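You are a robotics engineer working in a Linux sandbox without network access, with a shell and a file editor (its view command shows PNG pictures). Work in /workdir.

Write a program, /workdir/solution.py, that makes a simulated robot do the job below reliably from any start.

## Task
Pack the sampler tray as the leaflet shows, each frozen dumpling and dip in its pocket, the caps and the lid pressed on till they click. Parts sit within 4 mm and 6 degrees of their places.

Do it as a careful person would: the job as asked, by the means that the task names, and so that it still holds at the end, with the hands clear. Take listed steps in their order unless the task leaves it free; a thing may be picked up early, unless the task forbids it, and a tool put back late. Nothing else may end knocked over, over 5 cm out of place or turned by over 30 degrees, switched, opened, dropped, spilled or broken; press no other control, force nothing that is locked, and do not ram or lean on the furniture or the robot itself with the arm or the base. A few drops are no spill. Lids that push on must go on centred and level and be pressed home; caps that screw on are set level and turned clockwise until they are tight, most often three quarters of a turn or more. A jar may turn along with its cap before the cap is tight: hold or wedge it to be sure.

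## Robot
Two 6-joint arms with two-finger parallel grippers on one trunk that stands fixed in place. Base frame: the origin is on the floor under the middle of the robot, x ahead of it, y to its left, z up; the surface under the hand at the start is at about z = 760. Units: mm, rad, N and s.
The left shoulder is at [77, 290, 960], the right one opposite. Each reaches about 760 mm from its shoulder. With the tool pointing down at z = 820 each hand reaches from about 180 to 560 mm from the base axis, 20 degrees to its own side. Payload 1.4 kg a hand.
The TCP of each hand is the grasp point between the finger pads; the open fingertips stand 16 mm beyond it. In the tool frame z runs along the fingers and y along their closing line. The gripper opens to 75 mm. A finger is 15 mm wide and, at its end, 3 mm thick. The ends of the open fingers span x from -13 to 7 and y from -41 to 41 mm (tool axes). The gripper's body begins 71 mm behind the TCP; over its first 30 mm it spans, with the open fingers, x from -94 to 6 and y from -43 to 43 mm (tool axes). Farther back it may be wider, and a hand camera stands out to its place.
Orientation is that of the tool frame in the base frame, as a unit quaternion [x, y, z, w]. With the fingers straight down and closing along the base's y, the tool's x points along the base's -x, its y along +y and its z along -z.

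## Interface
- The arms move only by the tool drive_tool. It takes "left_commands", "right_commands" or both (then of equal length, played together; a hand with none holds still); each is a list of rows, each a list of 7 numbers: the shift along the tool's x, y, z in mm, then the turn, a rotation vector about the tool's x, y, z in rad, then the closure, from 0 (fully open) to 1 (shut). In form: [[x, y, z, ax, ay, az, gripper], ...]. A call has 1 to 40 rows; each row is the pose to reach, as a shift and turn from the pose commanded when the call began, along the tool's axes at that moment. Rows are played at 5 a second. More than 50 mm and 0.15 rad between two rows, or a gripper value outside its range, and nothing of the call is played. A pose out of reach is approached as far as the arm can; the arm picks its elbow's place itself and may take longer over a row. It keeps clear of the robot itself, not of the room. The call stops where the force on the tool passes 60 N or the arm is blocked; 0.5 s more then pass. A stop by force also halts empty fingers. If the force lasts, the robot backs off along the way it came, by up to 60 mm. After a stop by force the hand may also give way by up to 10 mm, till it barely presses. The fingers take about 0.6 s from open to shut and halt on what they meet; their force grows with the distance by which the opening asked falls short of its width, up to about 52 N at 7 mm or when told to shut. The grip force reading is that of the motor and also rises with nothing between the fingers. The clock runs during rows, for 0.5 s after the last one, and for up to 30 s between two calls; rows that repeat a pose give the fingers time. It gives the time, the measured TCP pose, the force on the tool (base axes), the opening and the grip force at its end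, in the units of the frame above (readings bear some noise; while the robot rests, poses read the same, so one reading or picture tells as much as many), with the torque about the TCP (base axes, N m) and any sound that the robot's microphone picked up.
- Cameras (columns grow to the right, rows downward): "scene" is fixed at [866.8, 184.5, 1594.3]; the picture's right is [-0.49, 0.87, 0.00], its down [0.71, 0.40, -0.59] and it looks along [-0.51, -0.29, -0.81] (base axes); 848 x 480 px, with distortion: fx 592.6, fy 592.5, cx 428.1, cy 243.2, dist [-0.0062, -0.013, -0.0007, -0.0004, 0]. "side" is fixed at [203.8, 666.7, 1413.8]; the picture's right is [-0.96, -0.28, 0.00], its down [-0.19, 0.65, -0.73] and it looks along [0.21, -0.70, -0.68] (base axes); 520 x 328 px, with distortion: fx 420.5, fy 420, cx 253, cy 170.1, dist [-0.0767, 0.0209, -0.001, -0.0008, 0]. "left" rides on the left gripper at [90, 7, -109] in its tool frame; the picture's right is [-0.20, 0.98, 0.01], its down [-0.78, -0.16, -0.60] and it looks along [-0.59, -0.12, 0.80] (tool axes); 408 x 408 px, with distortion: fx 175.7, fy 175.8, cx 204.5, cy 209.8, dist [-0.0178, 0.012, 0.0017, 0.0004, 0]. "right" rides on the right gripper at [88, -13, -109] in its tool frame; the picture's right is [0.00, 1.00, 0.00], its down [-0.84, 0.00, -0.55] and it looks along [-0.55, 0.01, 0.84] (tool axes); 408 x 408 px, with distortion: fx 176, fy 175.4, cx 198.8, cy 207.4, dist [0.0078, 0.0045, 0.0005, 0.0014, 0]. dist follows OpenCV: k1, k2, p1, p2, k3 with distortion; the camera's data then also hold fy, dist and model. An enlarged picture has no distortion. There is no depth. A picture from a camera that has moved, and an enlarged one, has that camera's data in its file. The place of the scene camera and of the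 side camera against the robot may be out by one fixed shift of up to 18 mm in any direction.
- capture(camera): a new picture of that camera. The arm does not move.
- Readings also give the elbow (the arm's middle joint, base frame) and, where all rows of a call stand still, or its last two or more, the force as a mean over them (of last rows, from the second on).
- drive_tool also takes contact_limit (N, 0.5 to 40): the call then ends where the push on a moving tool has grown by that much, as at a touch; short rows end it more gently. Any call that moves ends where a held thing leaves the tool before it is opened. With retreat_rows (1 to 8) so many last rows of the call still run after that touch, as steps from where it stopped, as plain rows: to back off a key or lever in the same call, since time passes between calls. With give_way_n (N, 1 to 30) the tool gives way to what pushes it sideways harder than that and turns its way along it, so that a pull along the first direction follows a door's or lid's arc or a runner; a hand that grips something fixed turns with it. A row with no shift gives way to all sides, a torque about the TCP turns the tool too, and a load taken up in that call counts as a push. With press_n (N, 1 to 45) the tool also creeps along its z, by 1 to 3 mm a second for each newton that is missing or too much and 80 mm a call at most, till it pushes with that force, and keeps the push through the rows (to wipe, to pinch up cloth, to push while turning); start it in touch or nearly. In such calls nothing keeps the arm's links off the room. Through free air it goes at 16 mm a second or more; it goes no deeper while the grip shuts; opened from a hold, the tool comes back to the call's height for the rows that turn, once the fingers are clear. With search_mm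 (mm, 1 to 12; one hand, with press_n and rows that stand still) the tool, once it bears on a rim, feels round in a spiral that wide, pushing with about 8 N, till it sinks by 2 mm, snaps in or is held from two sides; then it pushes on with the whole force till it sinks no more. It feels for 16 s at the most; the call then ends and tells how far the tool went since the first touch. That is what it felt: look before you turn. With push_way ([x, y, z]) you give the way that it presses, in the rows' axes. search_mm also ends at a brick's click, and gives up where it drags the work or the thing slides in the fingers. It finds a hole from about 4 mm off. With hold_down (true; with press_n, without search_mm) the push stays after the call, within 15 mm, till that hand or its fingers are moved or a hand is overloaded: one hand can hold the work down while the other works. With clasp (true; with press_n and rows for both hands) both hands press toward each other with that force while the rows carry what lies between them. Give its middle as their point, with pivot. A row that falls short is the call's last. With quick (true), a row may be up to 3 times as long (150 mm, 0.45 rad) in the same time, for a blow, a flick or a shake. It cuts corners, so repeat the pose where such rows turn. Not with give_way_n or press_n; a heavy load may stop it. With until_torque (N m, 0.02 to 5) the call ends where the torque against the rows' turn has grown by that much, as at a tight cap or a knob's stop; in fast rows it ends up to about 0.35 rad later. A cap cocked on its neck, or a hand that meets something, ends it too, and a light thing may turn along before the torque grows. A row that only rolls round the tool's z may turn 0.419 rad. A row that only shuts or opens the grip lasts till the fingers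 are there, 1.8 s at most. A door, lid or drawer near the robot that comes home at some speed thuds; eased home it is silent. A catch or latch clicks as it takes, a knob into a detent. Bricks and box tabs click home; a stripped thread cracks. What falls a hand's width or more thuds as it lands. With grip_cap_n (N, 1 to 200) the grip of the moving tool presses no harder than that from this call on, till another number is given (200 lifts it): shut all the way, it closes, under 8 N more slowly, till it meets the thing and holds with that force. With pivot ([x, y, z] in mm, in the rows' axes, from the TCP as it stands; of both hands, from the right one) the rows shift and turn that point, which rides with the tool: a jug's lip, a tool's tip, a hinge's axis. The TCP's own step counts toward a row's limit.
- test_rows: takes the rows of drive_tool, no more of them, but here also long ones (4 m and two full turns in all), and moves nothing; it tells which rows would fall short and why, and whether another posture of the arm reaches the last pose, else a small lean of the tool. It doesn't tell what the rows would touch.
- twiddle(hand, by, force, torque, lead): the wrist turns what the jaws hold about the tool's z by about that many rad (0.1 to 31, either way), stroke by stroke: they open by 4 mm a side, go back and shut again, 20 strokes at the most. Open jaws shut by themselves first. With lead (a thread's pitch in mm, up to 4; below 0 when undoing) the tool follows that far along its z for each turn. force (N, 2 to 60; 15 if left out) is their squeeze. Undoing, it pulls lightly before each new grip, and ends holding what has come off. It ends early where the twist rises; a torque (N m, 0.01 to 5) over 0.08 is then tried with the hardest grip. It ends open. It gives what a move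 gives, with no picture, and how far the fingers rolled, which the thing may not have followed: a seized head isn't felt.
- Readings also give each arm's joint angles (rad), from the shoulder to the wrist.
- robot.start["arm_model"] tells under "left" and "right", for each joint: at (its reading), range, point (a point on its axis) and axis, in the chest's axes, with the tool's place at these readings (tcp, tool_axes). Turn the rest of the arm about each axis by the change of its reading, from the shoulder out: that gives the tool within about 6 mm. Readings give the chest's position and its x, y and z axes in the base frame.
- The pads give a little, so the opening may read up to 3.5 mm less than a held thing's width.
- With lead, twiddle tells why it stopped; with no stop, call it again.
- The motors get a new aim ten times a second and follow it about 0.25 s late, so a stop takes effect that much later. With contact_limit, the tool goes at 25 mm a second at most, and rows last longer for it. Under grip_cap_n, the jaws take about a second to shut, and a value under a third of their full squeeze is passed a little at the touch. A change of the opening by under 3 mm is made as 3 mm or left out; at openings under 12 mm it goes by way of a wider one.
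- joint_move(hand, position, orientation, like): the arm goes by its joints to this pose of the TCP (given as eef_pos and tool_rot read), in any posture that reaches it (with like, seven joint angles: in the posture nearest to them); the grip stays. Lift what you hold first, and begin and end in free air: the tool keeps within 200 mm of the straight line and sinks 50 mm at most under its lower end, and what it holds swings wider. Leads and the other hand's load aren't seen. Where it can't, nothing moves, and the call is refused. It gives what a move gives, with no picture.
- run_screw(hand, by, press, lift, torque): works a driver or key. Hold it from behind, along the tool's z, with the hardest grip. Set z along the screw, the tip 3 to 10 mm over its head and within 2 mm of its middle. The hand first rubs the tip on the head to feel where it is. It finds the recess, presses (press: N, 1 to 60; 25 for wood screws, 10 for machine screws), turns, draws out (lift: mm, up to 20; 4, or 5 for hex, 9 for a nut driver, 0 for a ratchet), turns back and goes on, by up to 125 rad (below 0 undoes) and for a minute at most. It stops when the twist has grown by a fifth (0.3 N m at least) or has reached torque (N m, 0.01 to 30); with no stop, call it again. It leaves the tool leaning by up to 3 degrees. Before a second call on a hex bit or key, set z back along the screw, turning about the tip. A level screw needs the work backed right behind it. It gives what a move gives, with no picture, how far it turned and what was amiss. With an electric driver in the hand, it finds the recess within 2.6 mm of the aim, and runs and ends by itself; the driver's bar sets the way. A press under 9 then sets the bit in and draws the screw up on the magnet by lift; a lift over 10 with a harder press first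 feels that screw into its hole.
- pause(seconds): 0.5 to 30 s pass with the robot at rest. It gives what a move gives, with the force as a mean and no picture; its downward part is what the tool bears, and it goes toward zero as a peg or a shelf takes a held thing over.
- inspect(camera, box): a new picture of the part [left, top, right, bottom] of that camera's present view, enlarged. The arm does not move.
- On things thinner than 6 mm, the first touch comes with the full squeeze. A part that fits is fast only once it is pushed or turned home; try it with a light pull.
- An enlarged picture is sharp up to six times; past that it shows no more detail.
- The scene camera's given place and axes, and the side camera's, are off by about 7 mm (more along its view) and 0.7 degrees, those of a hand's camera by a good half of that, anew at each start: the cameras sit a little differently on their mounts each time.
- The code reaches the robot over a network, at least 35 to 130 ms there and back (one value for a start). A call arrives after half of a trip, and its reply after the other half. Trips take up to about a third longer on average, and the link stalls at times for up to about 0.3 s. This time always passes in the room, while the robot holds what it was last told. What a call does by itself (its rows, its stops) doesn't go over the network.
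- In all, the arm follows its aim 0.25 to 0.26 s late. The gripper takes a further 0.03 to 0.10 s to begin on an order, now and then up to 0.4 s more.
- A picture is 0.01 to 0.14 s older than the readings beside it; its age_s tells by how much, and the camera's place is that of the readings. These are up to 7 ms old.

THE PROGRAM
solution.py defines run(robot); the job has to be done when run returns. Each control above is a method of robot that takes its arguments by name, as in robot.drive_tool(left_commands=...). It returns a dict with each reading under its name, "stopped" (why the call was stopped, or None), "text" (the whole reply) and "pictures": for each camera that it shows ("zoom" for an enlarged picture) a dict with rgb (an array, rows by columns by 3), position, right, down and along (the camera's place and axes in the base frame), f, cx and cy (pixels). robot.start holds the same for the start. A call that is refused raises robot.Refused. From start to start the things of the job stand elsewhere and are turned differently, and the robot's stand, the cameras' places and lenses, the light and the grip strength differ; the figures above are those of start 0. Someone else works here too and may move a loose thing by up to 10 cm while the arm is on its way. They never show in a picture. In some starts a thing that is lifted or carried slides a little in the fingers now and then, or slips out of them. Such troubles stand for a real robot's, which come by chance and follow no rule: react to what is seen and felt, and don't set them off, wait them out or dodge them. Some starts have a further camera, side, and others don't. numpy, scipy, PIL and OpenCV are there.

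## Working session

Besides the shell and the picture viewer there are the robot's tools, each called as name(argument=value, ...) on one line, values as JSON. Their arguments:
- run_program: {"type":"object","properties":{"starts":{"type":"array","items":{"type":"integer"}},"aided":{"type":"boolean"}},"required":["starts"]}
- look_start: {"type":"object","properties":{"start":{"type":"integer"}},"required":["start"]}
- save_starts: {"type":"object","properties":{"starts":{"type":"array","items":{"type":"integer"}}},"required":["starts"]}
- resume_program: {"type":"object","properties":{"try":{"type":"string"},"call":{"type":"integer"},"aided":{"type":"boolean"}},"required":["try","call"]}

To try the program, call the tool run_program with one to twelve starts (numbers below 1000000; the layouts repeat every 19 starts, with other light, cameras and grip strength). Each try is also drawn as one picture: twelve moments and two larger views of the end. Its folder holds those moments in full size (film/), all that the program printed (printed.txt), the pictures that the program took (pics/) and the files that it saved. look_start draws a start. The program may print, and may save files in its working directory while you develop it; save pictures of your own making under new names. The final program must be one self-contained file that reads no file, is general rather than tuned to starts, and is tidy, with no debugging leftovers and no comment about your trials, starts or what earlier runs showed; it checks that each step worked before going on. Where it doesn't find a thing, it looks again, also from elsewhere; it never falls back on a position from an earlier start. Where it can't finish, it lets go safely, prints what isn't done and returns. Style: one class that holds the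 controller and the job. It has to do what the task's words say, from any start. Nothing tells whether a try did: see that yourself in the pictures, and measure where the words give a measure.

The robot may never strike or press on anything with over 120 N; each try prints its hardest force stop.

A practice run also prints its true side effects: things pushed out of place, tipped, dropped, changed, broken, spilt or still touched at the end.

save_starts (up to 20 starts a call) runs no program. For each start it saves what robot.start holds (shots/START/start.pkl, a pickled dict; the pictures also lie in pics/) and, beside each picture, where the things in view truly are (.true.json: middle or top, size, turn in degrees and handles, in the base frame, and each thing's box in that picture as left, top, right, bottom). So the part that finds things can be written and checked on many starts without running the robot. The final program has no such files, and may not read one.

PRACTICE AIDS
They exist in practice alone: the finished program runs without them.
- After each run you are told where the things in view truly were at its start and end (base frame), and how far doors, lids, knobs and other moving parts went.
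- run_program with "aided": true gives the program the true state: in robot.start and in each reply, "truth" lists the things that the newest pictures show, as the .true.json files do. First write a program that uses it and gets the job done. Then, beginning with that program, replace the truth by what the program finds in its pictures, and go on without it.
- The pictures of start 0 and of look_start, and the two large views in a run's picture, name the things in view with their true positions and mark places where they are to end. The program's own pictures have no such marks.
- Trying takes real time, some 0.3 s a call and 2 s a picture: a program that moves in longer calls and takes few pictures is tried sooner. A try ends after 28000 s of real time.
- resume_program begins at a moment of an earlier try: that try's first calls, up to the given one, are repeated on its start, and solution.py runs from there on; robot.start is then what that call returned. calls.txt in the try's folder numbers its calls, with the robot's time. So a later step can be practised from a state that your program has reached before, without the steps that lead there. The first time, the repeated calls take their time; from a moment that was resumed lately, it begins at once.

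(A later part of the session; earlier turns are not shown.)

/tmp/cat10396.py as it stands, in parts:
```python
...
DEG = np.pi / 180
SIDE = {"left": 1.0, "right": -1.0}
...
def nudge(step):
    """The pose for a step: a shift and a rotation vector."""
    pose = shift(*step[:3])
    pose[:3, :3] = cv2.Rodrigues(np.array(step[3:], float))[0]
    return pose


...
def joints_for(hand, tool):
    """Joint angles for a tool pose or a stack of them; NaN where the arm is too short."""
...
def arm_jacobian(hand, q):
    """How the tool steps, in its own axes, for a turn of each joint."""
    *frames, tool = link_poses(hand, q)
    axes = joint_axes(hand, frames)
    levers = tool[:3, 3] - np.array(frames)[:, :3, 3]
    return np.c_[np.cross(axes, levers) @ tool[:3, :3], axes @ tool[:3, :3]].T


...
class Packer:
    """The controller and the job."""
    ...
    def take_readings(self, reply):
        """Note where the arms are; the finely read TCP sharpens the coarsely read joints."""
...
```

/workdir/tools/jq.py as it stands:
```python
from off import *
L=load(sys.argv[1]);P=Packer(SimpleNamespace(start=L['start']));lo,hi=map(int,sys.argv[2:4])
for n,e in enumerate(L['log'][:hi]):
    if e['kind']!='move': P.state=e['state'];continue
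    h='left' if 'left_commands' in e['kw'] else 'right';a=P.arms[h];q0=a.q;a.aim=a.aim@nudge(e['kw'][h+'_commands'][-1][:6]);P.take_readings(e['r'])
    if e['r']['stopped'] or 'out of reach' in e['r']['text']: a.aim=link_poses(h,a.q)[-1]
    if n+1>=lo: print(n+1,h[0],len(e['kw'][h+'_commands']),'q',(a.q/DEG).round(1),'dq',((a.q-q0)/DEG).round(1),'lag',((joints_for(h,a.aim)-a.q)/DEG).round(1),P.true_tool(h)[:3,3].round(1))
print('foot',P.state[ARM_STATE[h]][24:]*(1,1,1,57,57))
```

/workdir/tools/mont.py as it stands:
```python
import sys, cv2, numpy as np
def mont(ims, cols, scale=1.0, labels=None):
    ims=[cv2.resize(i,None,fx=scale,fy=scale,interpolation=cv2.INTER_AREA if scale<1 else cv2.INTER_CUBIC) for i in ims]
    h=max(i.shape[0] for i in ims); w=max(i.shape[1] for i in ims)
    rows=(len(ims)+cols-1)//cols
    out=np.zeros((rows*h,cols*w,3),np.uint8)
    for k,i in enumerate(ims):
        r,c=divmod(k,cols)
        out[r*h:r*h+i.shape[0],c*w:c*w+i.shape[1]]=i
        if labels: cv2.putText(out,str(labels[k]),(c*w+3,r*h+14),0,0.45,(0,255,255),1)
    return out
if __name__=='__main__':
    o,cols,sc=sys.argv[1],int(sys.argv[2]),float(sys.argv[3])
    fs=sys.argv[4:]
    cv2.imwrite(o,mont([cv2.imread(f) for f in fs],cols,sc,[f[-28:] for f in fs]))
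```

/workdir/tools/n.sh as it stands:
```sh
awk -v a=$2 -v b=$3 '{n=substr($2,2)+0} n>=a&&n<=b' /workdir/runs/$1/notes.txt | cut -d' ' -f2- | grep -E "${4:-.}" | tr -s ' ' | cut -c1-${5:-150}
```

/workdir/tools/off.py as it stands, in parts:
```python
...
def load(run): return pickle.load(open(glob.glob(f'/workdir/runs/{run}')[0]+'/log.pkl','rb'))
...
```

```bash
cd /workdir && cat src/d_parts.py; cat dev/spy.py dev/full.py dev/res.py; cat tools/mk.sh
```

```text
    # Finding parts

    def everything(self):
        """The loose parts and the packed ones."""
        return self.things + [SimpleNamespace(kind=slot.kind, colour=slot.colour, pose=self.tray_pose() @ slot.lies)
                              for slot in self.slots if slot.lies is not None]

    def outline_of(self, kind, pose):
        """The outline of a part, less what is sunk into the tray; of a cap on the table only the top stands out."""
        sunk = (self.state[2] - 1 - pose[2, 3]) if self.over_tray(pose) else 9.9 * self.scale * (kind is CAP and pose[2, 3] < self.table + 20)
        cloud = np.maximum(kind.cloud * self.scale, (-np.inf, -np.inf, sunk))
        return lambda eye: silhouette(cloud, eye)

    def body_of(self, kind, pose):
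        return carry(pose, kind.body * self.scale)

    @staticmethod
    def colour_at(view, pixels, names):
        """The one of these colours that most of the pixels have, or None."""
        tints = sample(view.tints, pixels)[sample(view.clear, pixels) > 0.99] @ (1, 1j)
        hues, strengths = np.array(list(COLOURS.values())).T
        nearest = 1 + np.abs(np.angle(tints[:, None] / np.exp(1j * hues[1:] * DEG))).argmin(1)
        votes = np.bincount(nearest * (np.abs(tints) > 0.45 * strengths[nearest]), minlength=len(COLOURS))
        count, name = max((count, name) for count, name in zip(votes, COLOURS) if name in names)
        return name if count > max(len(pixels) / 5, len(tints) / 3) else None

    def over_tray(self, pose, margin=0):
        place = np.linalg.solve(self.tray_pose(), pose)[:2, 3]
        return (np.abs(place) < np.array([125.5, 74.8]) * self.scale + margin).all()

    def crispness(self, view, outline, pose):
        """How well (0 to 1) a sharp edge, of whatever colours, runs along the part of an outline that shows."""
        _, pixels, normals = self.draw(view, outline, pose)
        zoom = view.f / np.linalg.norm((view.eye - pose)[:3, 3])
        width = max(1, 0.3 * zoom)
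        down, across = np.gradient(blur(np.log(view.rgb + 8), width) * width, axis=(0, 1))
        edges = blur(np.dstack([across ** 2 - down ** 2, 2 * across * down, across ** 2 + down ** 2])
                     @ np.repeat(np.eye(3, dtype=np.float32), 3, 0), width)
        lines = pixels[:, None] + max(5, 2.5 * zoom) * np.array([[0], [-1], [1]]) * normals[:, None]
        on, inside, outside = np.moveaxis(sample(edges, lines), 1, 0)
        aligned = np.maximum((on[:, :2] * either_way(normals)[:, 2:]).sum(1), 0)
        shares = aligned / (on[:, 2] + 3 * np.minimum(inside, outside)[:, 2] + 0.004 ** 2)
        return np.average(shares, weights=(sample(view.clear, pixels) > 0.99) + 1e-6)

    def resembles(self, view, part, pose, pixels):
        """Whether an outline holds the part's colour; white must also stand out from the dark tray, or show its pleats."""
        core, inside, around = (pixels.mean(0) + (pixels - pixels.mean(0)) * np.resize(reach, (len(pixels), 1))
                                for reach in ([0.15, 0.3, 0.45, 0.6], [0.5, 0.7, 0.85], [1.2, 1.4]))
        if self.colour_at(view, inside, COLOURS) != part.colour:
            return False
        if part.colour != "white":
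            return True
        if self.over_tray(pose) and pose[2, 3] < self.state[2] + 5:
            return np.median(sample(view.rgb, inside)) > 1.6 * np.percentile(sample(view.rgb, around), 40)
        return part.kind is not DUMPLING or np.ptp(np.percentile(sample(self.guide(view, "grey"), core), (15, 75))) > 0.055

    def measure(self, view, part, pose, spread):
        """Fit a part's outline near a pose. A white dumpling's is faint at best, so it gets credit for that."""
        spread = np.array(spread) * (1, 1, 1, DEG, DEG, DEG if part.kind.turns <= 2 else 1e-5)
        if part.kind is CAP and self.over_tray(pose):
            spread = np.maximum(spread, COCKED)
        if part.kind.roll:
            spread = np.maximum(spread, TUMBLED)
        outline = self.outline_of(part.kind, pose)
        fit = self.align(view, part.colour, outline, pose, np.diag(spread ** 2), 3)
        fit.support = 0
        if fit.shown > 0.3 and self.resembles(view, part, fit.pose, self.draw(view, outline, fit.pose)[1]):
            fit.support = self.crispness(view, outline, fit.pose) + 0.1 * (part.kind is not CAP and part.colour == "white")
        return fit

    def comb(self, view, colour, outline, places, yaws, rise, span, grain):
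        """Hunt for an outline, in these turns, round each of the places that a view shows."""
        found = []
        for place in places:
            if sample(view.clear, project(view, place + corners((-span, 0, span), (-span, 0, span), [rise]))).any():
                found += self.hunt(view, colour, outline, shift(*place) @ turn(2, yaws), place[2] + rise, span, grain)
        return found

    def probe(self, view, part, poses, span):
        """Hunt for a part's outline across the line of sight."""
        middle = carry(poses[0], (0, 0, part.kind.waist))
        ray = unit(view.eye[:3, 3] - middle)
        upright = nudge(np.r_[0, 0, 0, unit(np.cross(ray, (0, 0, 1))) * np.arccos(ray[2])])
        tipped = SimpleNamespace(**{**vars(view), "eye": upright @ view.eye})
        found = self.hunt(tipped, part.colour, self.outline_of(part.kind, poses[0]), upright @ poses,
                          carry(upright, middle)[2], span, 1.2)
        return [(score, np.linalg.solve(upright, pose)) for score, pose in found]

    def refind(self, view, part, pose, spread=LOOSE):
        """The best fit for a part that may lie a little off the given pose."""
        yaws = np.array([0, -0.5, 0.5, -1, 1] if part.kind.turns <= 2 else [0]) * spread[5] * DEG
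        ray, fits, found = (view.eye - pose)[:3, 3], [], self.probe(view, part, pose @ turn(2, yaws), 13)
        for start in [pose] + self.pick_apart(found, 2, 2):
            along = np.linalg.lstsq(ray[:, None] / np.c_[list(spread[:3])], (pose - start)[:3, 3] / spread[:3], rcond=None)[0]
            fits.append(self.measure(view, part, shift(*along * ray) @ start, spread))
        fit = max(fits, key=lambda fit: fit.support + 0.04 * (fit is fits[0]))
        fit.merit = (fit.support + max([0.8 * fit.support] + [score for score, _ in found])) / 2
        return fit

    @staticmethod
    def refine(view, thing, pose, error):
        """Blend a fit into a part's pose (mm and degrees); a view tells badly how far away its middle and its ends are."""
        units = np.array([1, 1, 1, DEG, DEG, DEG])
        ray = unit(np.linalg.solve(thing.pose, view.eye)[:3, 3] - (0, 0, thing.kind.waist))
        square, miss = unit(ray * (0, 1, 1)), step_between(thing.pose, pose) / units
        doubt = thing.doubt + np.diag([1, 1, 1, 0, 0, 4]) * (0.04 + np.sum(np.cross(miss[:3], ray) ** 2) / 4)
        noise = block_diag(np.eye(3) * error ** 2 + np.outer(ray, ray) * (80 if thing.kind.roll else 12),
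                           np.eye(3) * 150 - np.outer(square, square) * 147)
        gain = doubt @ np.linalg.inv(doubt + noise)
        thing.pose, thing.doubt = thing.pose @ nudge(gain @ miss * units), doubt - gain @ doubt

    def postures(self, kind):
        """The ways a part may lie: once the work has begun, a dumpling may have rolled over."""
        return [kind] + [ON_SIDE, ON_CREST, LEANING] * (kind is DUMPLING and self.steel is not None)

    def locate(self, hand, slot, pose):
        """Look at a find from several sides and, if it holds up, note the part in the posture that fits best."""
        postures = self.postures(slot.kind)
        guesses = [SimpleNamespace(kind=kind, colour=slot.colour, pose=pose @ turn(2, flip), merits=[],
                                   doubt=np.diag([25, 25, 25, 100 * bool(kind.roll), 80, 200] if len(postures) > 1 else [25, 25, 6, 0, 0, 200]))
                   for kind in postures for flip in (0, np.pi)[:1 + (kind.turns == 1)]]
        for eye in VIEWPOINTS[::1 if len(guesses) > 1 else 4]:
            view = self.face(hand, self.body_of(slot.kind, pose), pose[:3, 3] + eye, 14)
            for guess in guesses:
                fit = self.refind(view, guess, guess.pose)
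                guess.merits.append(fit.merit)
                if fit.support > 0.45:
                    self.refine(view, guess, fit.pose, 1.2)
            best = max(guesses, key=lambda guess: np.mean(np.maximum(guess.merits, LIKELY)) - 0.02 * bool(guess.kind.roll))
            if max(best.merits) < SURE:
                return
        self.note("LOCATED", slot.colour, slot.kind.name, round(best.kind.roll / DEG), best.pose[:3, 3] - (0, 0, self.table), np.array([np.mean(np.maximum(g.merits, LIKELY)) for g in guesses]))
        if np.mean(sorted(best.merits)[-2:]) > (0.65 if best.kind.roll else 0.68):
            self.things.append(best)

    @staticmethod
    def alike(parts, model):
        return [part for part in parts if (part.kind.name, part.colour) == (model.kind.name, model.colour)]

    def missing(self):
        """One open slot for each sort of part of which too few are known."""
        wanted = [slot for slot in self.slots if slot.lies is None]
        return list({(slot.kind.name, slot.colour): slot for slot in wanted
                     if len(self.alike(self.things, slot)) < len(self.alike(wanted, slot))}.values())

    def gather(self, view, slot, kind, cells):
        """Note the parts for a slot that a view shows in one posture round these places, as long as any are missing."""
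        feet = cells + (0, 0, STEEL_FLOOR * (slot.kind is DUMPLING))
        yaws = np.arange(0, 360 / kind.turns, 10 if kind.turns <= 2 else 360) * DEG
        found = self.comb(view, slot.colour, self.outline_of(kind, shift()), feet, yaws, kind.waist, 0.62 * CELL, 1.5)
        for pose in self.pick_apart([find for find in found if find[0] > (0.33 if kind is CAP else LIKELY)], 15, 6):
            if not self.alike(self.missing(), slot):
                return
            fit = self.refind(view, SimpleNamespace(kind=kind, colour=slot.colour), pose)
            others = [other.pose[:2, 3] for other in self.everything() if other.colour == slot.colour]
            if fit.merit > 0.61 and fit.shown > 0.6 and all(np.linalg.norm(other - fit.pose[:2, 3]) > 20 for other in others):
                self.locate(view.hand, slot, pose)

    def survey(self, near, width, height=0):
        """Look for parts this high over the table, in squares so many cells wide, outward from a place, till none is missing."""
        steps = (np.arange(width) - (width - 1) / 2) * CELL
        squares = []
        for middle in near + corners(*[np.arange(-7, 8) * width * CELL] * 2, [self.table + height - near[2]]):
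            cells = middle + corners(steps, steps, [0])
            x, y, _ = cells.T
            usable = (x > 150) & (np.abs(y) < 720) & (np.hypot(x - 60, np.abs(y) - 300) < 690)
            usable &= self.room(cells, self.leaflet_solid()) > -4
            squares += [cells[usable]] * int(usable.any())
        place = near
        while squares and self.missing():
            squares.sort(key=lambda cells: np.linalg.norm(cells.mean(0) - near) + 0.8 * np.linalg.norm(cells.mean(0) - place))
            cells = squares.pop(0)
            place = cells.mean(0)
            hand = self.busy if place[1] * SIDE[self.busy] > -70 else OTHER[self.busy]
            field = (cells[:, None] + corners((-65, 65), (-65, 65), (0, 45))).reshape(-1, 3)
            view = self.face(hand, field, place + (-70, 0, 200 + 45 * width))
            for slot in self.missing():
                for kind in self.postures(slot.kind):
                    self.gather(view, slot, kind, cells)

    def search(self):
        """Survey the table again and again, from where a part was last seen, till none is missing."""
        for width, height in ((3, 0), (2, 0), (2, 20), (2, 0), (3, 40), (2, 8)):
            self.survey(self.last_seen + self.random.uniform(-20, 20, 3), width, height)
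        if self.missing():
            raise RuntimeError("not found: " + ", ".join(f"{slot.colour} {slot.kind.name}" for slot in self.missing()))

    # The leaflet

    def fit_leaflet(self, view, places, yaws):
        """Find the leaflet by its panel FROM ABOVE, round these places; False if it doesn't show."""
        spread = np.diag([30, 30, 30, 0.06, 0.06, 0.3]) ** 2
        found = self.comb(view, "grey", leaflet_outline(LEAFLET_FIGURES[:1]), places, yaws, 40, 73, 3)
        for pose, first in product(self.pick_apart(found, 10, 16), (1, 2)):
            for figures in (first, 2, 4):
                fit = self.align(view, "grey", leaflet_outline(LEAFLET_FIGURES[:figures]), pose, spread, 12)
                pose = fit.pose
            if fit.support > 0.8 and fit.shown > 0.6:
                self.leaflet = pose
                return True
        return False

    def find_leaflet(self, hand):
        for y, yaw in product((130, 250, 0), (0, 0.5, -0.5)):
            self.travel(hand, hand_pose((360, y * SIDE[hand], 1000), yaw, 0.85))
            view = self.look(hand, carry(self.lens(hand).eye, corners((-90, 90), (-110, 40), [100])))
            if self.fit_leaflet(view, corners(range(420, 900, 130), range(-500, 560, 130), [self.table]),
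                                np.arange(-52, 53, 4) * DEG):
                return
        raise RuntimeError("the leaflet was not found")

    def read_colours(self, hand, spots, names):
        """Which of these colours the leaflet shows at each spot."""
        patches = [carry(self.leaflet, on_leaflet(spot + corners(range(-5, 6), range(-3, 4), [0])[:, :2])) for spot in spots]
        view = self.look(hand, np.vstack(patches), 14)
        return [self.colour_at(view, project(view, patch), names) for patch in patches]

    def read_leaflet(self, hand):
        """List the slots in the order of the leaflet's steps, each with the colour that it shows there."""
        doughs, dips = ["white", "green", "purple"], ["red", "yellow"]
        for _ in range(6):
            eye = carry(self.leaflet, (-230, 110, 240)) + self.random.normal(0, 25, 3)
            view = self.face(hand, carry(self.leaflet, on_leaflet(np.vstack(LEAFLET_FIGURES + [STEP_ICONS]))), eye, 20)
            if not self.fit_leaflet(view, [self.leaflet[:3, 3]], heading(self.leaflet) + np.arange(-9, 10, 3) * DEG):
                continue
            steps = [self.read_colours(hand, [icon], doughs + dips)[0] for icon in STEP_ICONS]
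            plan = self.read_colours(hand, PLAN_MIDDLE + PLAN_SCALE * LONG_POCKETS, doughs)
            slots = []
            for step, icon in zip(steps, STEP_ICONS):
                if step in dips:
                    pots = self.read_colours(hand, icon + DRAWN_POTS, dips)
                    slots += [(POT, colour, (*at, -POCKET_DEPTH)) for colour, at in zip(pots, ROUND_POCKETS)]
                slots += [(DUMPLING, colour, (*at, -POCKET_DEPTH)) for colour, at in zip(plan, LONG_POCKETS) if colour == step]
            self.note("leaflet", steps, [c for _, c, _ in slots], plan, self.leaflet[:3, 3] - (0, 0, self.table))
            if sorted(str(colour) for _, colour, _ in slots) == sorted(3 * doughs + dips):
                slots += [(CAP, "white", (*at, CAP_SEAT)) for at in ROUND_POCKETS] + [(LID, "teal", (0, 0, LID_SEAT))]
                self.slots = [SimpleNamespace(kind=kind, colour=colour, place=np.array(place), lies=None, clicked=False)
                              for kind, colour, place in slots]
                return
        raise RuntimeError("the leaflet could not be read")


import pickle, traceback, sys
PATIENCE=3
np.set_printoptions(precision=2,suppress=True,linewidth=200)
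class Spy:
    def __init__(s,robot): s.r=robot;s.start=robot.start;s.Refused=robot.Refused;s.log=[];s.snaps={};s.tag=None;s.truth=robot.start.get('truth');s.out=open('notes.txt','w');s.last=robot.start
    def note(s,*a): print('%.0f #%d'%(s.last['time_s'],len(s.log)),*a,file=s.out,flush=True)
    def __getattr__(s,name):
        def call(**kw):
            r=getattr(s.r,name)(**kw)
            if 'truth' in r: s.truth=r['truth']
            if name in('inspect','capture'): s.log.append(dict(kind='pic',c=kw['camera'],pic=list(r['pictures'].values())[0],tag=s.tag,truth=r.get('truth'),state=s.P.state.copy()))
            else:
                s.last=r;s.log.append(dict(kind='move',kw=kw,r={k:v for k,v in r.items() if k not in('pictures','truth')}))
                odd=[l for l in r['text'].split('\n') if not l.startswith(('time_s','chest','left_','right_','left joints','right joints','stops so far'))]
                if odd or r['stopped']: s.note('TEXT',r['stopped'],odd,[k for k in r if not k.startswith(('time_s','chest','left','right','text','stopped','truth','pictures'))])
            return r
        return call
    def save(s): pickle.dump(dict(log=s.log,start=s.start,snaps=s.snaps),open('log.pkl','wb'))
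def dbg_img(v): return np.ascontiguousarray(((v.rgb[...,::-1]/255)**.8*255).astype(np.uint8))
def dbg_over(im,v,outline,pose,col=(0,0,255)):
    _,px,n=Packer.draw(v,outline,pose)
    for a,b in zip(np.clip(px,-999,9999),n): cv2.line(im,tuple(np.int32(a*16)),tuple(np.int32((a+1.5*b)*16)),col,1,cv2.LINE_AA,4)
    return im
def st(a,b): return step_between(a,b)/[1,1,1,DEG,DEG,DEG]
def resumed(robot,run,call,cls=None):
    L=pickle.load(open(f'/workdir/runs/{run}/log.pkl','rb'));S=Spy(robot);S.start=L['start'];P=S.P=(cls or Packer)(S)
    for e in L['log'][:call]:
        if e['kind']=='pic': P.state=e['state'];continue
        for h in SIDE:
            if h+'_commands' in e['kw']: a=P.arms[h];r=e['kw'][h+'_commands'][-1];a.aim=a.aim@nudge(r[:6]);a.closure=r[6]
        P.take_readings(e['r'])
    return S,P,L

class Dev(Packer):
    def note(s,*a): s.robot.note(*a)
    def truth(s,part,pose):
        nm={'dumpling':part.colour+' dumpling','pot':part.colour+' dip','cap':'pot cap','lid':'sampler lid'}[part.kind.name]
        T=[t for t in s.robot.truth or [] if 'tilt' in t]
        for t in T:
            if 'black' in t['name']: s.tt=t
        L=[t for t in T if nm in t['name']]
        if not L or not hasattr(s,'tt'): return ''
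        tp=lambda t:np.r_[np.array(t['centre'][:2])-s.tt['centre'][:2]+s.state[:2],s.table+t['foot_top_z'][0]-s.tt['foot_top_z'][0]]
        t=min(L,key=lambda t:np.linalg.norm(tp(t)-pose[:3,3]))
        return 'fit-true %s yaw %.0f tilt %s'%((pose[:3,3]-tp(t)).round(1),((heading(pose)/DEG-t['yaw']+90)%180-90)*(part.kind.turns<=2),t['tilt'])
    def spy_fit(s,tag,view,outline,fit,start,extra=''):
        cv2.imwrite('v%04d_%s.jpg'%(len(s.robot.log),tag),dbg_over(dbg_img(view),view,outline,fit.pose))
        s.note('   ',tag,'sup %.2f shown %.2f sur %.1f'%(fit.support,fit.shown,fit.surprise),st(start,fit.pose).round(1),extra)
    def develop(s,c,p):
        v=super().develop(c,p);s.robot.log[-1].update(eye=v.eye,clear=np.packbits(v.clear>.5),fits=[]);v.n=len(s.robot.log)-1;return v
    def keep(s,who,view,part,pose,fit):
        s.robot.log[view.n]['fits'].append(dict(who=who,kind=part.kind.name,colour=part.colour,start=pose,pose=fit.pose,support=fit.support,score=getattr(fit,'merit',0)))
        if who!='gather' or fit.merit>.62: s.spy_fit(who+'_'+part.colour+part.kind.name+('%d%s'%(round(part.kind.roll/DEG),'ab'[int(heading(pose)>0)]) if part.kind.roll else ''),view,s.outline_of(part.kind,pose),fit,pose,'sc %.2f '%getattr(fit,'merit',0)+s.truth(part,fit.pose))
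    def refind(s,view,part,pose,*a):
        f=super().refind(view,part,pose,*a);s.keep(sys._getframe(1).f_code.co_name,view,part,pose,f);return f
    def measure(s,view,part,pose,*a):
        f=super().measure(view,part,pose,*a);who=sys._getframe(1).f_code.co_name
        if who=='measure_load': s.keep('held',view,part,pose,f)
        return f
    def settle(s,hand,tool,*a):
        n=len(s.robot.log);r=super().settle(hand,tool,*a);s.note('    settle',len(s.robot.log)-n,st(tool,s.true_tool(hand)).round(1),'' if r else 'FAR');return r
    def snapshot(s):
        s.robot.snaps[len(s.robot.log)]=pickle.dumps({k:v for k,v in vars(s).items() if k not in('robot','lenses','reply','search','check_filling')})
    def advance(s,slot): s.snapshot();s.robot.save();s.note('STEP',s.slots.index(slot) if 0 else [x is slot for x in s.slots].index(True),slot.colour,slot.kind.name);r=super().advance(slot);r or s.note('SETBACK');return r
    def spy_move(s,m):
        e=Rotation.from_matrix((m.grasp.tool@FINGERS_DOWN)[:3,:3]).as_euler('ZXY',degrees=True)
        s.note('MOVE',m.hand,m.thing.pose[:3,3].round(),'yaw %.0f lean %.0f pitch %.0f cost %.1f'%(e[0],e[1],-e[2],m.cost),'to slot' if m.slot else 'RELAY %s roll %.0f by %.0f'%(m.spot[:3,3].round(),m.thing.kind.roll/DEG,np.arctan2(m.put[2,1],m.put[2,2])/DEG))
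def restored(robot,run,call):
    L=pickle.load(open(f'/workdir/runs/{run}/log.pkl','rb'));S=Spy(robot);S.start=L['start'];P=S.P=Dev(S);vars(P).update(pickle.loads(L['snaps'][call]))
    for t in P.things+P.slots: t.kind={(k.name,k.roll):k for k in(DUMPLING,POT,CAP,LID,LEANING,ON_SIDE,ON_CREST)}[t.kind.name,getattr(t.kind,'roll',0)]
    S.log=L['log'][:call];S.snaps={k:v for k,v in L['snaps'].items() if k<=call};P.take_readings([e for e in S.log if e['kind']=='move'][-1]['r'])
    return S,P
def run(robot):
    S=Spy(robot);P=S.P=Dev(S)
    try: P.pack()
    except Exception: S.note(traceback.format_exc());print('crashed',traceback.format_exc()[-300:])
    finally: P.snapshot();S.save()
def run(robot):
    T=[('019_start48', 393, [525.1, 38.4, 846.1, 231.2, -448.1, 1000.8]), ('019_start40', 285, [231.7, 455.2, 1000.2, 356.6, 178.3, 857.7]), ('019_start26', 219, [223.6, 456.1, 995.8, 556.0, -92.7, 880.0]), ('021_start48', 422, [513.6, 37.5, 834.3, 231.3, -448.3, 1000.9]), ('024_start48', 485, [513.1, 39.1, 832.0, 231.3, -448.3, 1000.9])]
    run,call,_=min(T,key=lambda t:np.abs(np.r_[robot.start['left_eef_pos'],robot.start['right_eef_pos']]-t[2]).sum());S,P=restored(robot,run,call);P.setbacks=min(P.setbacks,1)
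    goal=len(P.undone())-1
    try:
        while len(P.undone())>max(goal,0) and P.setbacks<5:
            n=len(P.undone())
            if not P.advance(P.undone()[0]): P.setbacks+=1;P.withdraw()
            elif len(P.undone())<n: P.setbacks=0
        P.park(P.busy)
    except Exception: S.note(traceback.format_exc());print('crashed',traceback.format_exc()[-300:])
    finally: P.snapshot();S.save()
cd /workdir; if [ "$1" = final ]; then cat src/*.py > solution.py; else cat src/[a-y]_*.py dev/spy.py dev/$1.py > solution.py; fi; python -c "import solution"
```

```bash
cd /workdir/tools && sh n.sh 026_start62 404 510 . 170 | head -90; python jq.py 026_start62 424 450
```

```text
#404 tray sup 0.62 shown 0.49 sur 0.5 [-0.1 -1.2 -0.1 -0. 0.1 -0.1] 
#404 tray sup 0.61 shown 0.48 sur 0.8 [-0.1 -1.2 -0.2 -0.1 0. -0.1] 
#404 check_slot_redpot sup 0.74 shown 1.00 sur 1.9 [ 0. -1.1 -0.5 -1.6 -0.4 -0. ] sc 0.78 fit-true [-0.7 0.1 -0.5] yaw -0 tilt 0
#404 check red pot 0.74 [ 0.03 -1.1 -0.5 -1.56 -0.43 -0. ]
#404 STEP 11 white cap
#404 MOVE left [281. 118. 759.] yaw -0 lean 0 pitch 36 cost 2.1 to slot
#407 confirm_whitecap sup 0.96 shown 1.00 sur 1.2 [-0.4 1.6 0.4 0.1 -0.3 -0. ] sc 0.98 fit-true [-0.7 -2.9 0.9] yaw 0 tilt 0
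#408 settle 0 [-0.4 0.4 -1.5 -0.1 -0.1 0. ] 
#409 confirm_whitecap sup 0.90 shown 1.00 sur 1.0 [ 5.2 -0.2 -1.7 0.1 -0. -0. ] sc 0.81 fit-true [-0.1 -8.4 -1.1] yaw 0 tilt 0
#411 settle 1 [-0.2 -0.5 -0.4 0.2 -0. 0. ] 
#413 confirm_whitecap sup 0.90 shown 1.00 sur 2.5 [ 4.3 -0.3 -1.7 0.1 0. -0. ] sc 0.81 fit-true [-0. -8. -0.9] yaw 0 tilt 0
#414 gripped 34.5 35.60234412696341 [ 1.4 1.09 -0.69 0. -0. 0. ]
#416 held_whitecap sup 0.91 shown 0.70 sur 1.0 [-1.3 -0.7 0.3 0.1 0.1 -0. ] sc 0.00 fit-true [-1.2 -2.2 0.8] yaw 0 tilt 0
#418 tray sup 0.55 shown 0.23 sur 1.6 [-0.2 -2.1 -0.4 -0. 0.2 -0.6] 
#418 tray sup 0.55 shown 0.23 sur 1.6 [-0.2 -2.1 -0.4 -0.1 0.2 -0.6] 
#420 tray sup 0.84 shown 0.76 sur 0.9 [-0.4 -1.1 -0.4 0.1 0. -0.2] 
#422 tray sup 0.55 shown 0.23 sur 1.6 [-0.1 -0.1 -0.4 -0. 0.2 -0.3] 
#422 tray sup 0.54 shown 0.23 sur 1.3 [-0. -0. -0.5 -0.1 0.2 -0.4] 
#422 held_whitecap sup 0.77 shown 0.68 sur 0.3 [-0.1 -0.4 0. -0.2 0.4 0. ] sc 0.00 fit-true [-0.9 0.5 -0.1] yaw 0 tilt 0
#424 tray sup 0.70 shown 0.24 sur 3.2 [ 0.1 -0.1 -0.4 0.3 0.1 0.1] 
#424 held_whitecap sup 0.84 shown 0.70 sur 0.4 [ 0.6 -0.2 -0.3 0.3 -0.7 0. ] sc 0.00 fit-true [0.1 0.7 0.6] yaw 0 tilt 1
#438 settle 13 [-3.6 -0.1 -1.1 0.4 -0.1 0.4] 
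#439 creep 1 [3.2 4.95 7.06] [-4.6, 1.1, -0.5]
#440 creep 1 [5.02 5.16 6.75] [-3.9, 1.6, 0.7]
#441 creep 1 [8.04 5.52 7.65] [-0.5, -0.2, 0.0]
#442 creep 0 [12.51 1.7 14.35] [-4.4, 2.2, 0.0]
#443 creep 0 [16.7 -2.5 20.24] [-2.6, 1.4, -1.0]
#444 creep 1 [15.15 -2.37 8.2 ] [-5.5, 1.0, -0.3]
#445 creep 1 [18.01 -2.08 8.33] [-3.7, 0.3, 1.0]
#446 creep 1 [22.49 -1.6 7.77] [-2.1, 0.9, 0.4]
#448 tray sup 0.57 shown 0.25 sur 2.7 [ 0.2 0.6 -0.6 -0.1 0.1 -0.6] 
#448 tray sup 0.57 shown 0.25 sur 1.8 [ 0.3 0.8 -0.6 -0.1 0.2 -0.8] 
#448 held_whitecap sup 0.81 shown 0.70 sur 0.2 [-0.3 0.1 0.1 -0.2 0.5 -0. ] sc 0.00 fit-true [-0.7 0.2 0.5] yaw 0 tilt 1
#450 tray sup 0.67 shown 0.25 sur 3.1 [-0.4 -0.2 -0.4 0.3 0.2 0. ] 
#450 held_whitecap sup 0.84 shown 0.68 sur 0.3 [ 0.4 -0.1 -0.2 0.1 -0.4 0. ] sc 0.00 fit-true [-0.2 0.5 0.6] yaw 0 tilt 1
#464 settle 13 [-3.8 -0.1 -2.1 -0.2 0.6 0.5] 
#465 creep 1 [2.6 5.21 8.02] [-2.8, 1.0, 1.1]
#466 creep 1 [4.49 5.41 7.51] [-3.2, 1.4, -0.1]
#467 creep 1 [6.45 5.83 8.6 ] [-3.6, 0.8, 0.2]
#468 creep 0 [ 9.9 0.74 14.12] [2.5, -0.6, 0.7]
#469 creep 0 [11.63 -1.68 16.98] [-2.2, 0.9, -0.6]
#470 creep 1 [10.62 -1.46 8.76] [-1.1, 0.8, 0.5]
#471 creep 1 [11.14 -1.43 7.57] [-5.3, 3.1, 0.2]
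#472 creep 1 [12.57 -1.32 7.88] [-3.3, 1.7, 1.7]
#474 tray sup 0.52 shown 0.23 sur 2.5 [ 0.2 1.2 -0.5 -0. 0.1 -0.5] 
#474 tray sup 0.58 shown 0.23 sur 2.0 [ 0.4 1.8 -0.7 -0.2 0.1 -1.2] 
#474 held_whitecap sup 0.78 shown 0.68 sur 0.2 [-0.2 0.1 0.1 0. 0.4 0. ] sc 0.00 fit-true [ 0.4 0.7 -0.1] yaw 0 tilt 0
#476 tray sup 0.66 shown 0.27 sur 2.4 [ 0.1 1.2 -0.1 0.1 0.2 -0.6] 
#476 held_whitecap sup 0.90 shown 0.68 sur 0.2 [ 0.2 -0.1 -0.1 0. -0.4 0. ] sc 0.00 fit-true [-0.4 0.1 1.3] yaw 0 tilt 1
#479 settle 2 [-0.9 0.1 -0.3 -0.1 -0. -0.5] 
#480 creep 1 [1.22 4.91 9.68] [0.2, 0.7, -0.1]
#481 creep 1 [1.86 4.7 5.55] [2.3, -0.9, -0.4]
#482 creep 0 [ 3.57 -0.2 7.61] [2.3, 0.1, 0.8]
#483 creep 0 [ 5.27 -2.53 9.44] [1.3, -0.4, 0.2]
#484 creep 1 [ 6.01 -2.44 8.27] [-5.9, 2.0, -0.2]
#485 creep 1 [ 6.65 -2.39 8.47] [-1.8, 1.3, 1.1]
#486 creep 1 [ 6.84 -2.38 8.05] [-2.0, 0.9, 1.7]
#488 tray sup 0.70 shown 0.25 sur 2.6 [ 0.4 -0.3 -0. 0.2 -0.1 0.5] 
#488 held_whitecap sup 0.84 shown 0.68 sur 0.1 [ 0.2 -0. -0. 0. 0.1 -0. ] sc 0.00 fit-true [0.2 0. 0.1] yaw 0 tilt 0
#493 settle 4 [-0.4 0.2 -0.4 -1.3 0.4 -0.8] 
#494 creep 1 [1.56 5.03 8.67] [-2.6, 0.8, 0.4]
#495 creep 1 [2.01 5.12 6.9 ] [-3.4, 1.5, 1.1]
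#496 creep 1 [4.81 5.57 7.4 ] [-3.0, 0.9, -0.4]
#497 creep 0 [5.35 1.69 7.64] [-0.4, 1.0, 0.3]
#498 creep 0 [ 5.67 -1.37 7.96] [-1.5, 1.2, -0.5]
#499 creep 1 [ 7.55 -1.09 8.07] [0.9, -0.7, 1.3]
#500 creep 1 [ 9.63 -0.66 7.42] [-3.8, 1.4, 1.6]
#501 creep 1 [12.09 -0.49 7.51] [-2.1, 0.6, 0.5]
#501 SETBACK
#504 settle 0 [-0.7 -0. 0.1 -0.3 -0.3 0.6] 
#505 lower 0 [ 0.72 0.23 1.94 0.25 -0.22 0.08] [-0.4, -0.3, 0.6] 34.5
#506 opened [-0.15 -0.06 -0.05 0.2 -0.18 0.12]
#507 STEP 11 white cap
#507 MOVE left [283. 116. 759.] yaw -0 lean 0 pitch 36 cost 2.1 to slot
#509 confirm_whitecap sup 0.97 shown 1.00 sur 1.0 [-0.9 -1. -0.2 0.1 -0.3 -0. ] sc 1.00 fit-true [ 0.7 -1. 0.7] yaw 0 tilt 0
#510 settle 0 [-1.4 -0.2 -1.1 -0.3 -0.3 0.1] 
425 l 4 q [20.6 66.1 45.2 37.5 80.9 -0.5] dq [ -3.5   2.2  -3.5   2.6 -10.1   2.8] lag [-0.2  0.1  1.4 -0.8 -0.4  0.3] [611.   60.4 811.5]
426 l 2 q [20.7 66.  44.6 38.7 80.4 -1.2] dq [ 0.1 -0.1 -0.7  1.2 -0.5 -0.7] lag [-0.1 -1.3  1.1 -0.7 -0.5 -0.3] [609.2  60.  813.8]
427 l 2 q [20.7 66.4 43.8 38.4 80.1 -1.2] dq [ 0.   0.4 -0.8 -0.2 -0.3  0. ] lag [-0.   0.4  1.2 -0.9 -0.4 -0. ] [611.9  58.1 814.5]
428 l 2 q [20.7 66.4 43.5 39.2 80.1 -1.9] dq [ 0.  -0.  -0.3  0.8 -0.  -0.7] lag [-0.1 -0.3  0.7 -0.4  0.  -0.4] [610.9  59.1 815.2]
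429 l 2 q [20.7 66.7 43.  39.5 80.2 -1.8] dq [ 0.   0.3 -0.5  0.2  0.1  0.1] lag [-0.   0.4  0.9 -0.4 -0.1 -0.1] [611.6  59.1 814.3]
430 l 2 q [20.7 66.6 42.7 39.9 80.2 -1.5] dq [-0.  -0.1 -0.4  0.4 -0.   0.3] lag [-0.  -0.3  0.8 -0.3  0.   0.3] [611.6  58.8 816.3]
431 l 2 q [20.7 67.1 41.9 40.7 80.2 -1.5] dq [-0.   0.5 -0.8  0.8  0.  -0. ] lag [-0.   0.2  1.2 -0.7  0.  -0.4] [611.   59.2 814.7]
432 l 2 q [20.6 65.1 47.9 36.2 80.1 -1.2] dq [-0.1 -2.   6.  -4.4 -0.1  0.3] lag [ 0.1 -2.   0.9 -1.2  0.1  0.3] [604.9  60.5 808.1]
433 l 2 q [20.6 64.7 47.3 35.3 80.1 -1. ] dq [-0.  -0.4 -0.6 -0.9 -0.   0.2] lag [-0.  -1.6  1.1 -1.2  0.   0.5] [611.5  57.8 817.3]
434 l 2 q [20.6 65.  46.8 36.  80.6 -0.5] dq [-0.   0.3 -0.5  0.7  0.5  0.5] lag [-0.   0.3  1.  -0.7  0.4  0.3] [611.3  59.  816. ]
435 l 2 q [20.6 65.1 46.8 36.  80.5 -0.5] dq [-0.   0.1 -0.  -0.  -0.1 -0. ] lag [-0.   0.5  0.5 -0.2  0.1  0. ] [611.3  59.  815.6]
436 l 2 q [20.7 65.4 46.3 36.5 80.6 -0.6] dq [ 0.1  0.3 -0.5  0.5  0.1 -0. ] lag [-0.1  0.3  1.  -0.5 -0.1  0. ] [611.   59.3 814. ]
437 l 2 q [20.7 65.4 45.7 37.2 80.6 -0.2] dq [ 0.1 -0.  -0.6  0.7  0.   0.4] lag [-0.1 -0.6  1.1 -0.8 -0.   0.4] [611.   59.1 816.5]
438 l 2 q [20.7 65.7 45.2 37.4 80.4 -1. ] dq [-0.   0.3 -0.5  0.2 -0.2 -0.8] lag [-0.   0.3  1.  -0.6 -0.4 -0.4] [611.8  58.9 815.9]
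439 l 2 q [20.8 66.6 44.8 37.4 80.4 -0.9] dq [ 0.1  0.9 -0.4 -0.   0.   0. ] lag [-0.1  0.4  0.8 -0.5  0.  -0.1] [611.2  59.2 808.5]
440 l 2 q [20.8 67.  44.2 37.5 80.4 -0.9] dq [-0.   0.4 -0.6  0.1  0.   0. ] lag [-0.   0.2  1.1 -0.6  0.  -0. ] [612.9  58.6 808.2]
441 l 2 q [20.7 67.6 42.8 38.  80.4 -1. ] dq [-0.1  0.6 -1.4  0.5 -0.  -0. ] lag [ 0.  -0.2  1.8 -1.1  0.1  0. ] [615.7  57.7 809.1]
442 l 2 q [21.3 67.7 41.3 38.6 80.5 -0.9] dq [ 0.6  0.1 -1.5  0.6  0.1  0. ] lag [ 0.2 -0.4  1.9 -1.2 -0.1 -0.1] [618.1  52.5 815.6]
443 l 2 q [21.7 68.  39.4 39.5 80.5 -0.9] dq [ 0.4  0.3 -1.8  0.9 -0.   0. ] lag [ 0.2 -0.7  2.3 -1.4  0.  -0. ] [620.   47.  821.4]
444 l 2 q [21.5 69.6 38.6 39.8 80.5 -0.9] dq [-0.2  1.6 -0.9  0.3 -0.  -0. ] lag [ 0.2  0.4  1.3 -0.8  0.1 -0. ] [619.   47.7 809.5]
445 l 2 q [21.5 70.1 37.7 39.8 80.5 -0.9] dq [-0.   0.5 -0.9 -0.   0.  -0. ] lag [-0.   0.5  1.3 -0.5  0.  -0. ] [621.6  46.8 809.6]
446 l 2 q [21.6 71.3 35.4 40.4 80.5 -0.9] dq [ 0.1  1.2 -2.2  0.6  0.   0. ] lag [-0.1 -0.2  2.7 -1.2  0.  -0. ] [625.7  45.5 809. ]
447 l 7 q [24.7 63.1 42.5 43.  90.4 -3.3] dq [ 3.2 -8.1  7.1  2.6  9.9 -2.4] lag [ 0.  -0.7  1.5 -0.6  0.1 -0.2] [604.6  50.1 845.9]
449 l 4 q [24.5 64.  48.2 35.5 91.2 -2.9] dq [-0.2  0.9  5.7 -7.4  0.8  0.4] lag [-0.2  0.3  1.2 -1.3  0.3 -0. ] [605.9  51.3 817.4]
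foot [-21.14   0.21   2.14  -0.04  -1.51]
```

View /workdir/view/a.png

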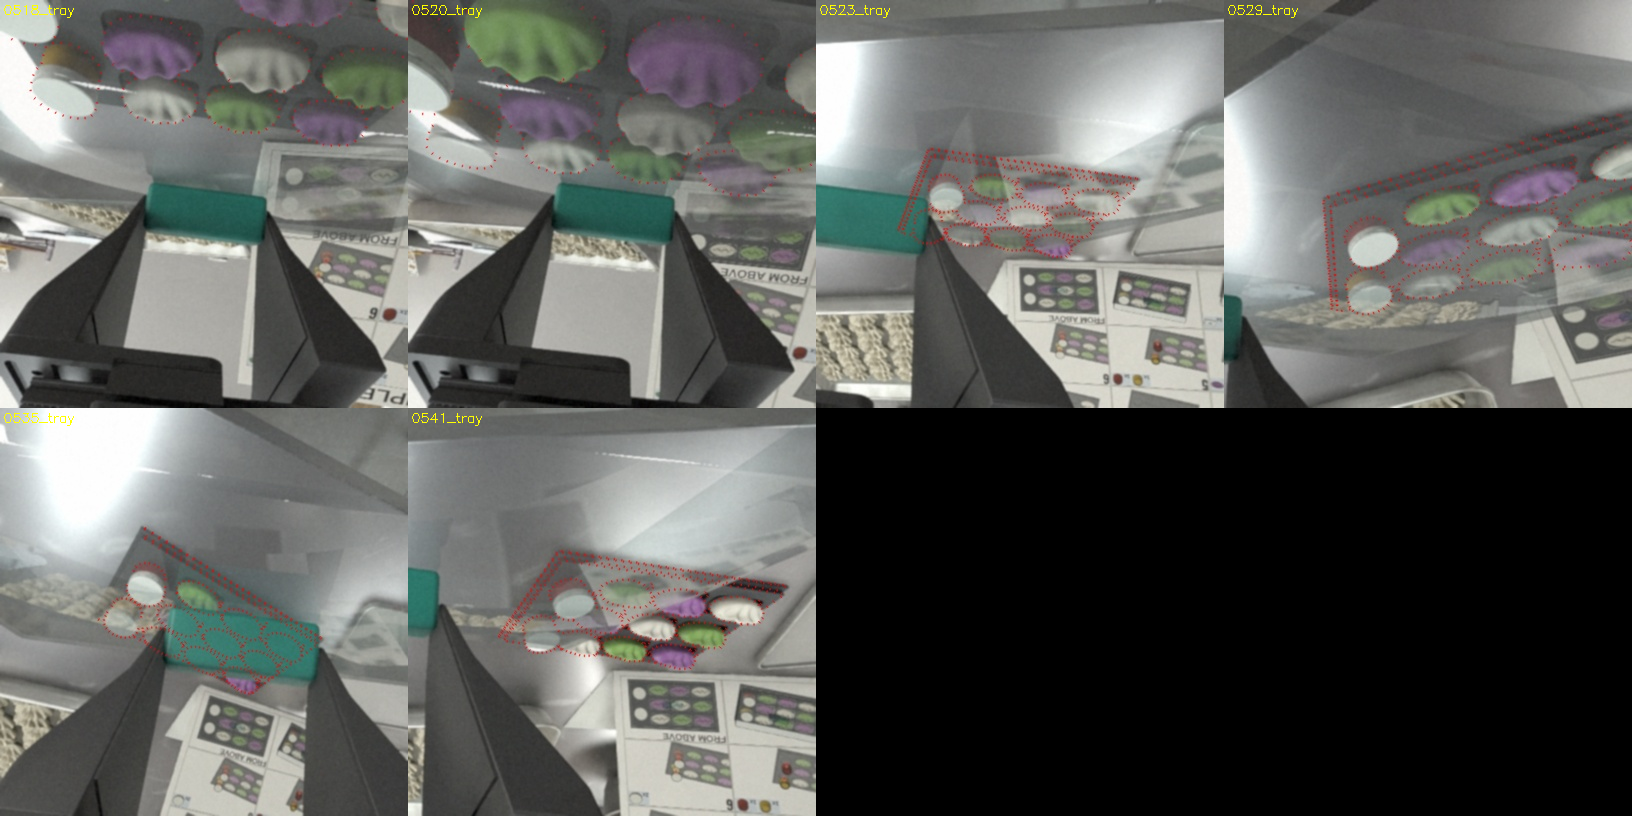

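```bash
cd /workdir/tools && grep -E "TEXT|REGAIN" ../runs/026_start62/notes.txt | cut -c1-200; cat jq.py; for r in ../runs/026_*; do echo $r $(grep -c REGAIN $r/notes.txt) $(grep -c TEXT $r/notes.txt); done
```

```text
931 #678 TEXT stopped in row 3 (left hand): the arm was blocked (hand on something outside); the commanded pose is now the measured one ['stopped in row 3 (left hand): the arm was blocked (hand on som
939 #684 REGAIN [37.82 -2.57 19.61  0.34  7.37  0.36]
961 #700 TEXT stopped in row 3 (left hand): the arm was blocked (hand on something outside); the commanded pose is now the measured one ['stopped in row 3 (left hand): the arm was blocked (hand on som
970 #706 REGAIN [18.33 -1.2  16.38  2.4   4.42 -2.32]
from off import *
L=load(sys.argv[1]);P=Packer(SimpleNamespace(start=L['start']));lo,hi=map(int,sys.argv[2:4])
for n,e in enumerate(L['log'][:hi]):
    if e['kind']!='move': P.state=e['state'];continue
    h='left' if 'left_commands' in e['kw'] else 'right';a=P.arms[h];q0=a.q;a.aim=a.aim@nudge(e['kw'][h+'_commands'][-1][:6]);P.take_readings(e['r'])
    if e['r']['stopped'] or 'out of reach' in e['r']['text']: a.aim=link_poses(h,a.q)[-1]
    if n+1>=lo: print(n+1,h[0],len(e['kw'][h+'_commands']),'q',(a.q/DEG).round(1),'dq',((a.q-q0)/DEG).round(1),'lag',((joints_for(h,a.aim)-a.q)/DEG).round(1),P.true_tool(h)[:3,3].round(1))
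print('foot',P.state[ARM_STATE[h]][24:]*(1,1,1,57,57))
../runs/026_start58 0 3
../runs/026_start59 0 3
../runs/026_start60 0 3
../runs/026_start62 2 2
../runs/026_start63 0 3
../runs/026_start64 0 3
../runs/026_start66 0 3
../runs/026_start67 0 2
../runs/026_start68 1 6
../runs/026_start69 0 3
../runs/026_start71 1 4
../runs/026_start72 0 3
```

```bash
cd /workdir/tools && cat > bias.py <<'E'
from off import *
for run in sys.argv[1:]:
  L=load(run);P=Packer(SimpleNamespace(start=L['start']));R={h:[] for h in SIDE}
  for n,e in enumerate(L['log']):
    if e['kind']!='move': P.state=e['state'];continue
    h='left' if 'left_commands' in e['kw'] else 'right';a=P.arms[h];q0=a.q;rows=e['kw'][h+'_commands'];aims=[a.aim]+[a.aim@nudge(r[:6]) for r in rows];a.aim=aims[-1];P.take_readings(e['r'])
    if e['r']['stopped'] or 'out of reach' in e['r']['text']: R[h].append(None);break
    if len(rows)<4 or a.gap<70: continue
    qs=joints_for(h,np.array(aims));d=qs[-1]-qs[-4]
    w=np.sign(d);ok=np.abs(d)>2.5*DEG
    R[h].append((n,a.q,qs[-1],w,ok,a.aim))
  for h in SIDE:
    A=[];b=[]
    for r in R[h]:
      if r is None: break
      n,q,qa,w,ok,aim=r
      J=arm_jacobian(h,q);Rm=aim[:3,:3];p=aim[:3,3]-(300,0,975)
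      K=np.zeros((6,6));K[:3,:3]=Rm.T;K[3:,3:]=Rm.T;K[:3,3:]=-Rm.T@np.array([[0,-p[2],p[1]],[p[2],0,-p[0]],[-p[1],p[0],0]])
      M=np.linalg.solve(J,K)
      for j in range(6):
        if ok[j]: A.append(np.r_[M[j],-np.eye(6)[j]*w[j]]);b.append(q[j]-qa[j])
    A=np.array(A);b=np.array(b);x=np.linalg.lstsq(A,b,rcond=None)[0];x0=np.linalg.lstsq(A[:,6:],b,rcond=None)[0]
    s=L['start'];print(run,h,len(b),'bias',(x[:6]/[1,1,1,DEG,DEG,DEG]).round(2),'db',(x[6:]/DEG).round(2),'rms %.2f vs %.2f'%(np.std(A@x-b)/DEG,np.sqrt(np.mean((A[:,6:]@x0-b)**2))/DEG),s[h+'_eef_pos'],s[h+'_tool_rot'])
E
python bias.py 026_start62 026_start58 026_start59 026_start60 026_start63 026_start64
```

```text
026_start62 left 143 bias [ 0.11  0.08  0.45 -0.02  0.   -0.02] db [0.2  0.7  0.56 0.66 0.49 0.42] rms 0.20 vs 0.21 [346.9, 337.9, 972.8] [0.006, 1.0, -0.01, -0.006]
026_start62 right 62 bias [-0.74 -0.02 -0.14  0.05  0.06  0.09] db [0.3  0.59 0.49 0.61 0.58 0.56] rms 0.19 vs 0.22 [269.6, 17.5, 972.0] [-0.003, 1.0, 0.0, -0.005]
026_start58 left 256 bias [ 0.12 -0.49 -0.03  0.01 -0.03  0.01] db [0.16 0.73 0.64 0.58 0.6  0.44] rms 0.33 vs 0.34 [326.3, 302.4, 1013.6] [0.003, 1.0, 0.006, 0.004]
026_start58 right 132 bias [ 0.99  0.66  1.57  0.17 -0.17 -0.1 ] db [0.09 0.75 0.69 0.64 0.38 0.31] rms 0.35 vs 0.40 [272.6, -17.7, 984.7] [-0.001, 1.0, 0.007, 0.002]
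026_start59 left 147 bias [-1.   -0.15  0.   -0.07  0.04 -0.09] db [0.21 0.72 0.58 0.73 0.52 0.36] rms 0.24 vs 0.27 [289.1, 417.9, 977.5] [-0.002, 1.0, 0.005, -0.009]
026_start59 right 207 bias [ 0.55 -0.23  0.59  0.04 -0.06 -0.03] db [0.12 0.8  0.61 0.66 0.59 0.34] rms 0.24 vs 0.26 [340.2, -199.8, 980.1] [-0.001, 1.0, 0.008, 0.003]
026_start60 left 156 bias [-0.59  0.1  -0.2  -0.02  0.07 -0.01] db [0.26 0.78 0.55 0.66 0.56 0.36] rms 0.31 vs 0.33 [314.1, 122.6, 965.4] [0.0, 1.0, 0.002, 0.007]
026_start60 right 98 bias [ 0.6  -0.02  0.3   0.01 -0.17 -0.05] db [0.14 0.55 0.54 0.63 0.54 0.35] rms 0.32 vs 0.33 [317.6, -114.0, 965.4] [-0.002, 1.0, 0.002, 0.013]
026_start63 left 110 bias [ 0.11  0.16 -0.56  0.05  0.06 -0.13] db [0.14 0.76 0.73 0.53 0.64 0.51] rms 0.42 vs 0.44 [265.1, 460.2, 964.4] [-0.004, 1.0, 0.009, -0.006]
026_start63 right 110 bias [ 0.31 -0.06 -0.11  0.03 -0.   -0.02] db [0.27 0.75 0.58 0.68 0.59 0.44] rms 0.30 vs 0.31 [304.5, -134.9, 966.2] [-0.003, 1.0, 0.009, 0.002]
026_start64 left 166 bias [-0.33 -0.07  1.2  -0.04  0.03 -0.05] db [0.15 0.71 0.59 0.74 0.6  0.49] rms 0.38 vs 0.41 [262.3, 464.3, 976.1] [-0.002, 1.0, 0.006, -0.005]
026_start64 right 130 bias [-0.29 -0.5  -0.34 -0.11 -0.01  0.04] db [0.17 0.71 0.64 0.55 0.56 0.44] rms 0.31 vs 0.32 [245.6, -109.3, 1012.7] [-0.002, 1.0, -0.005, -0.012]
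```

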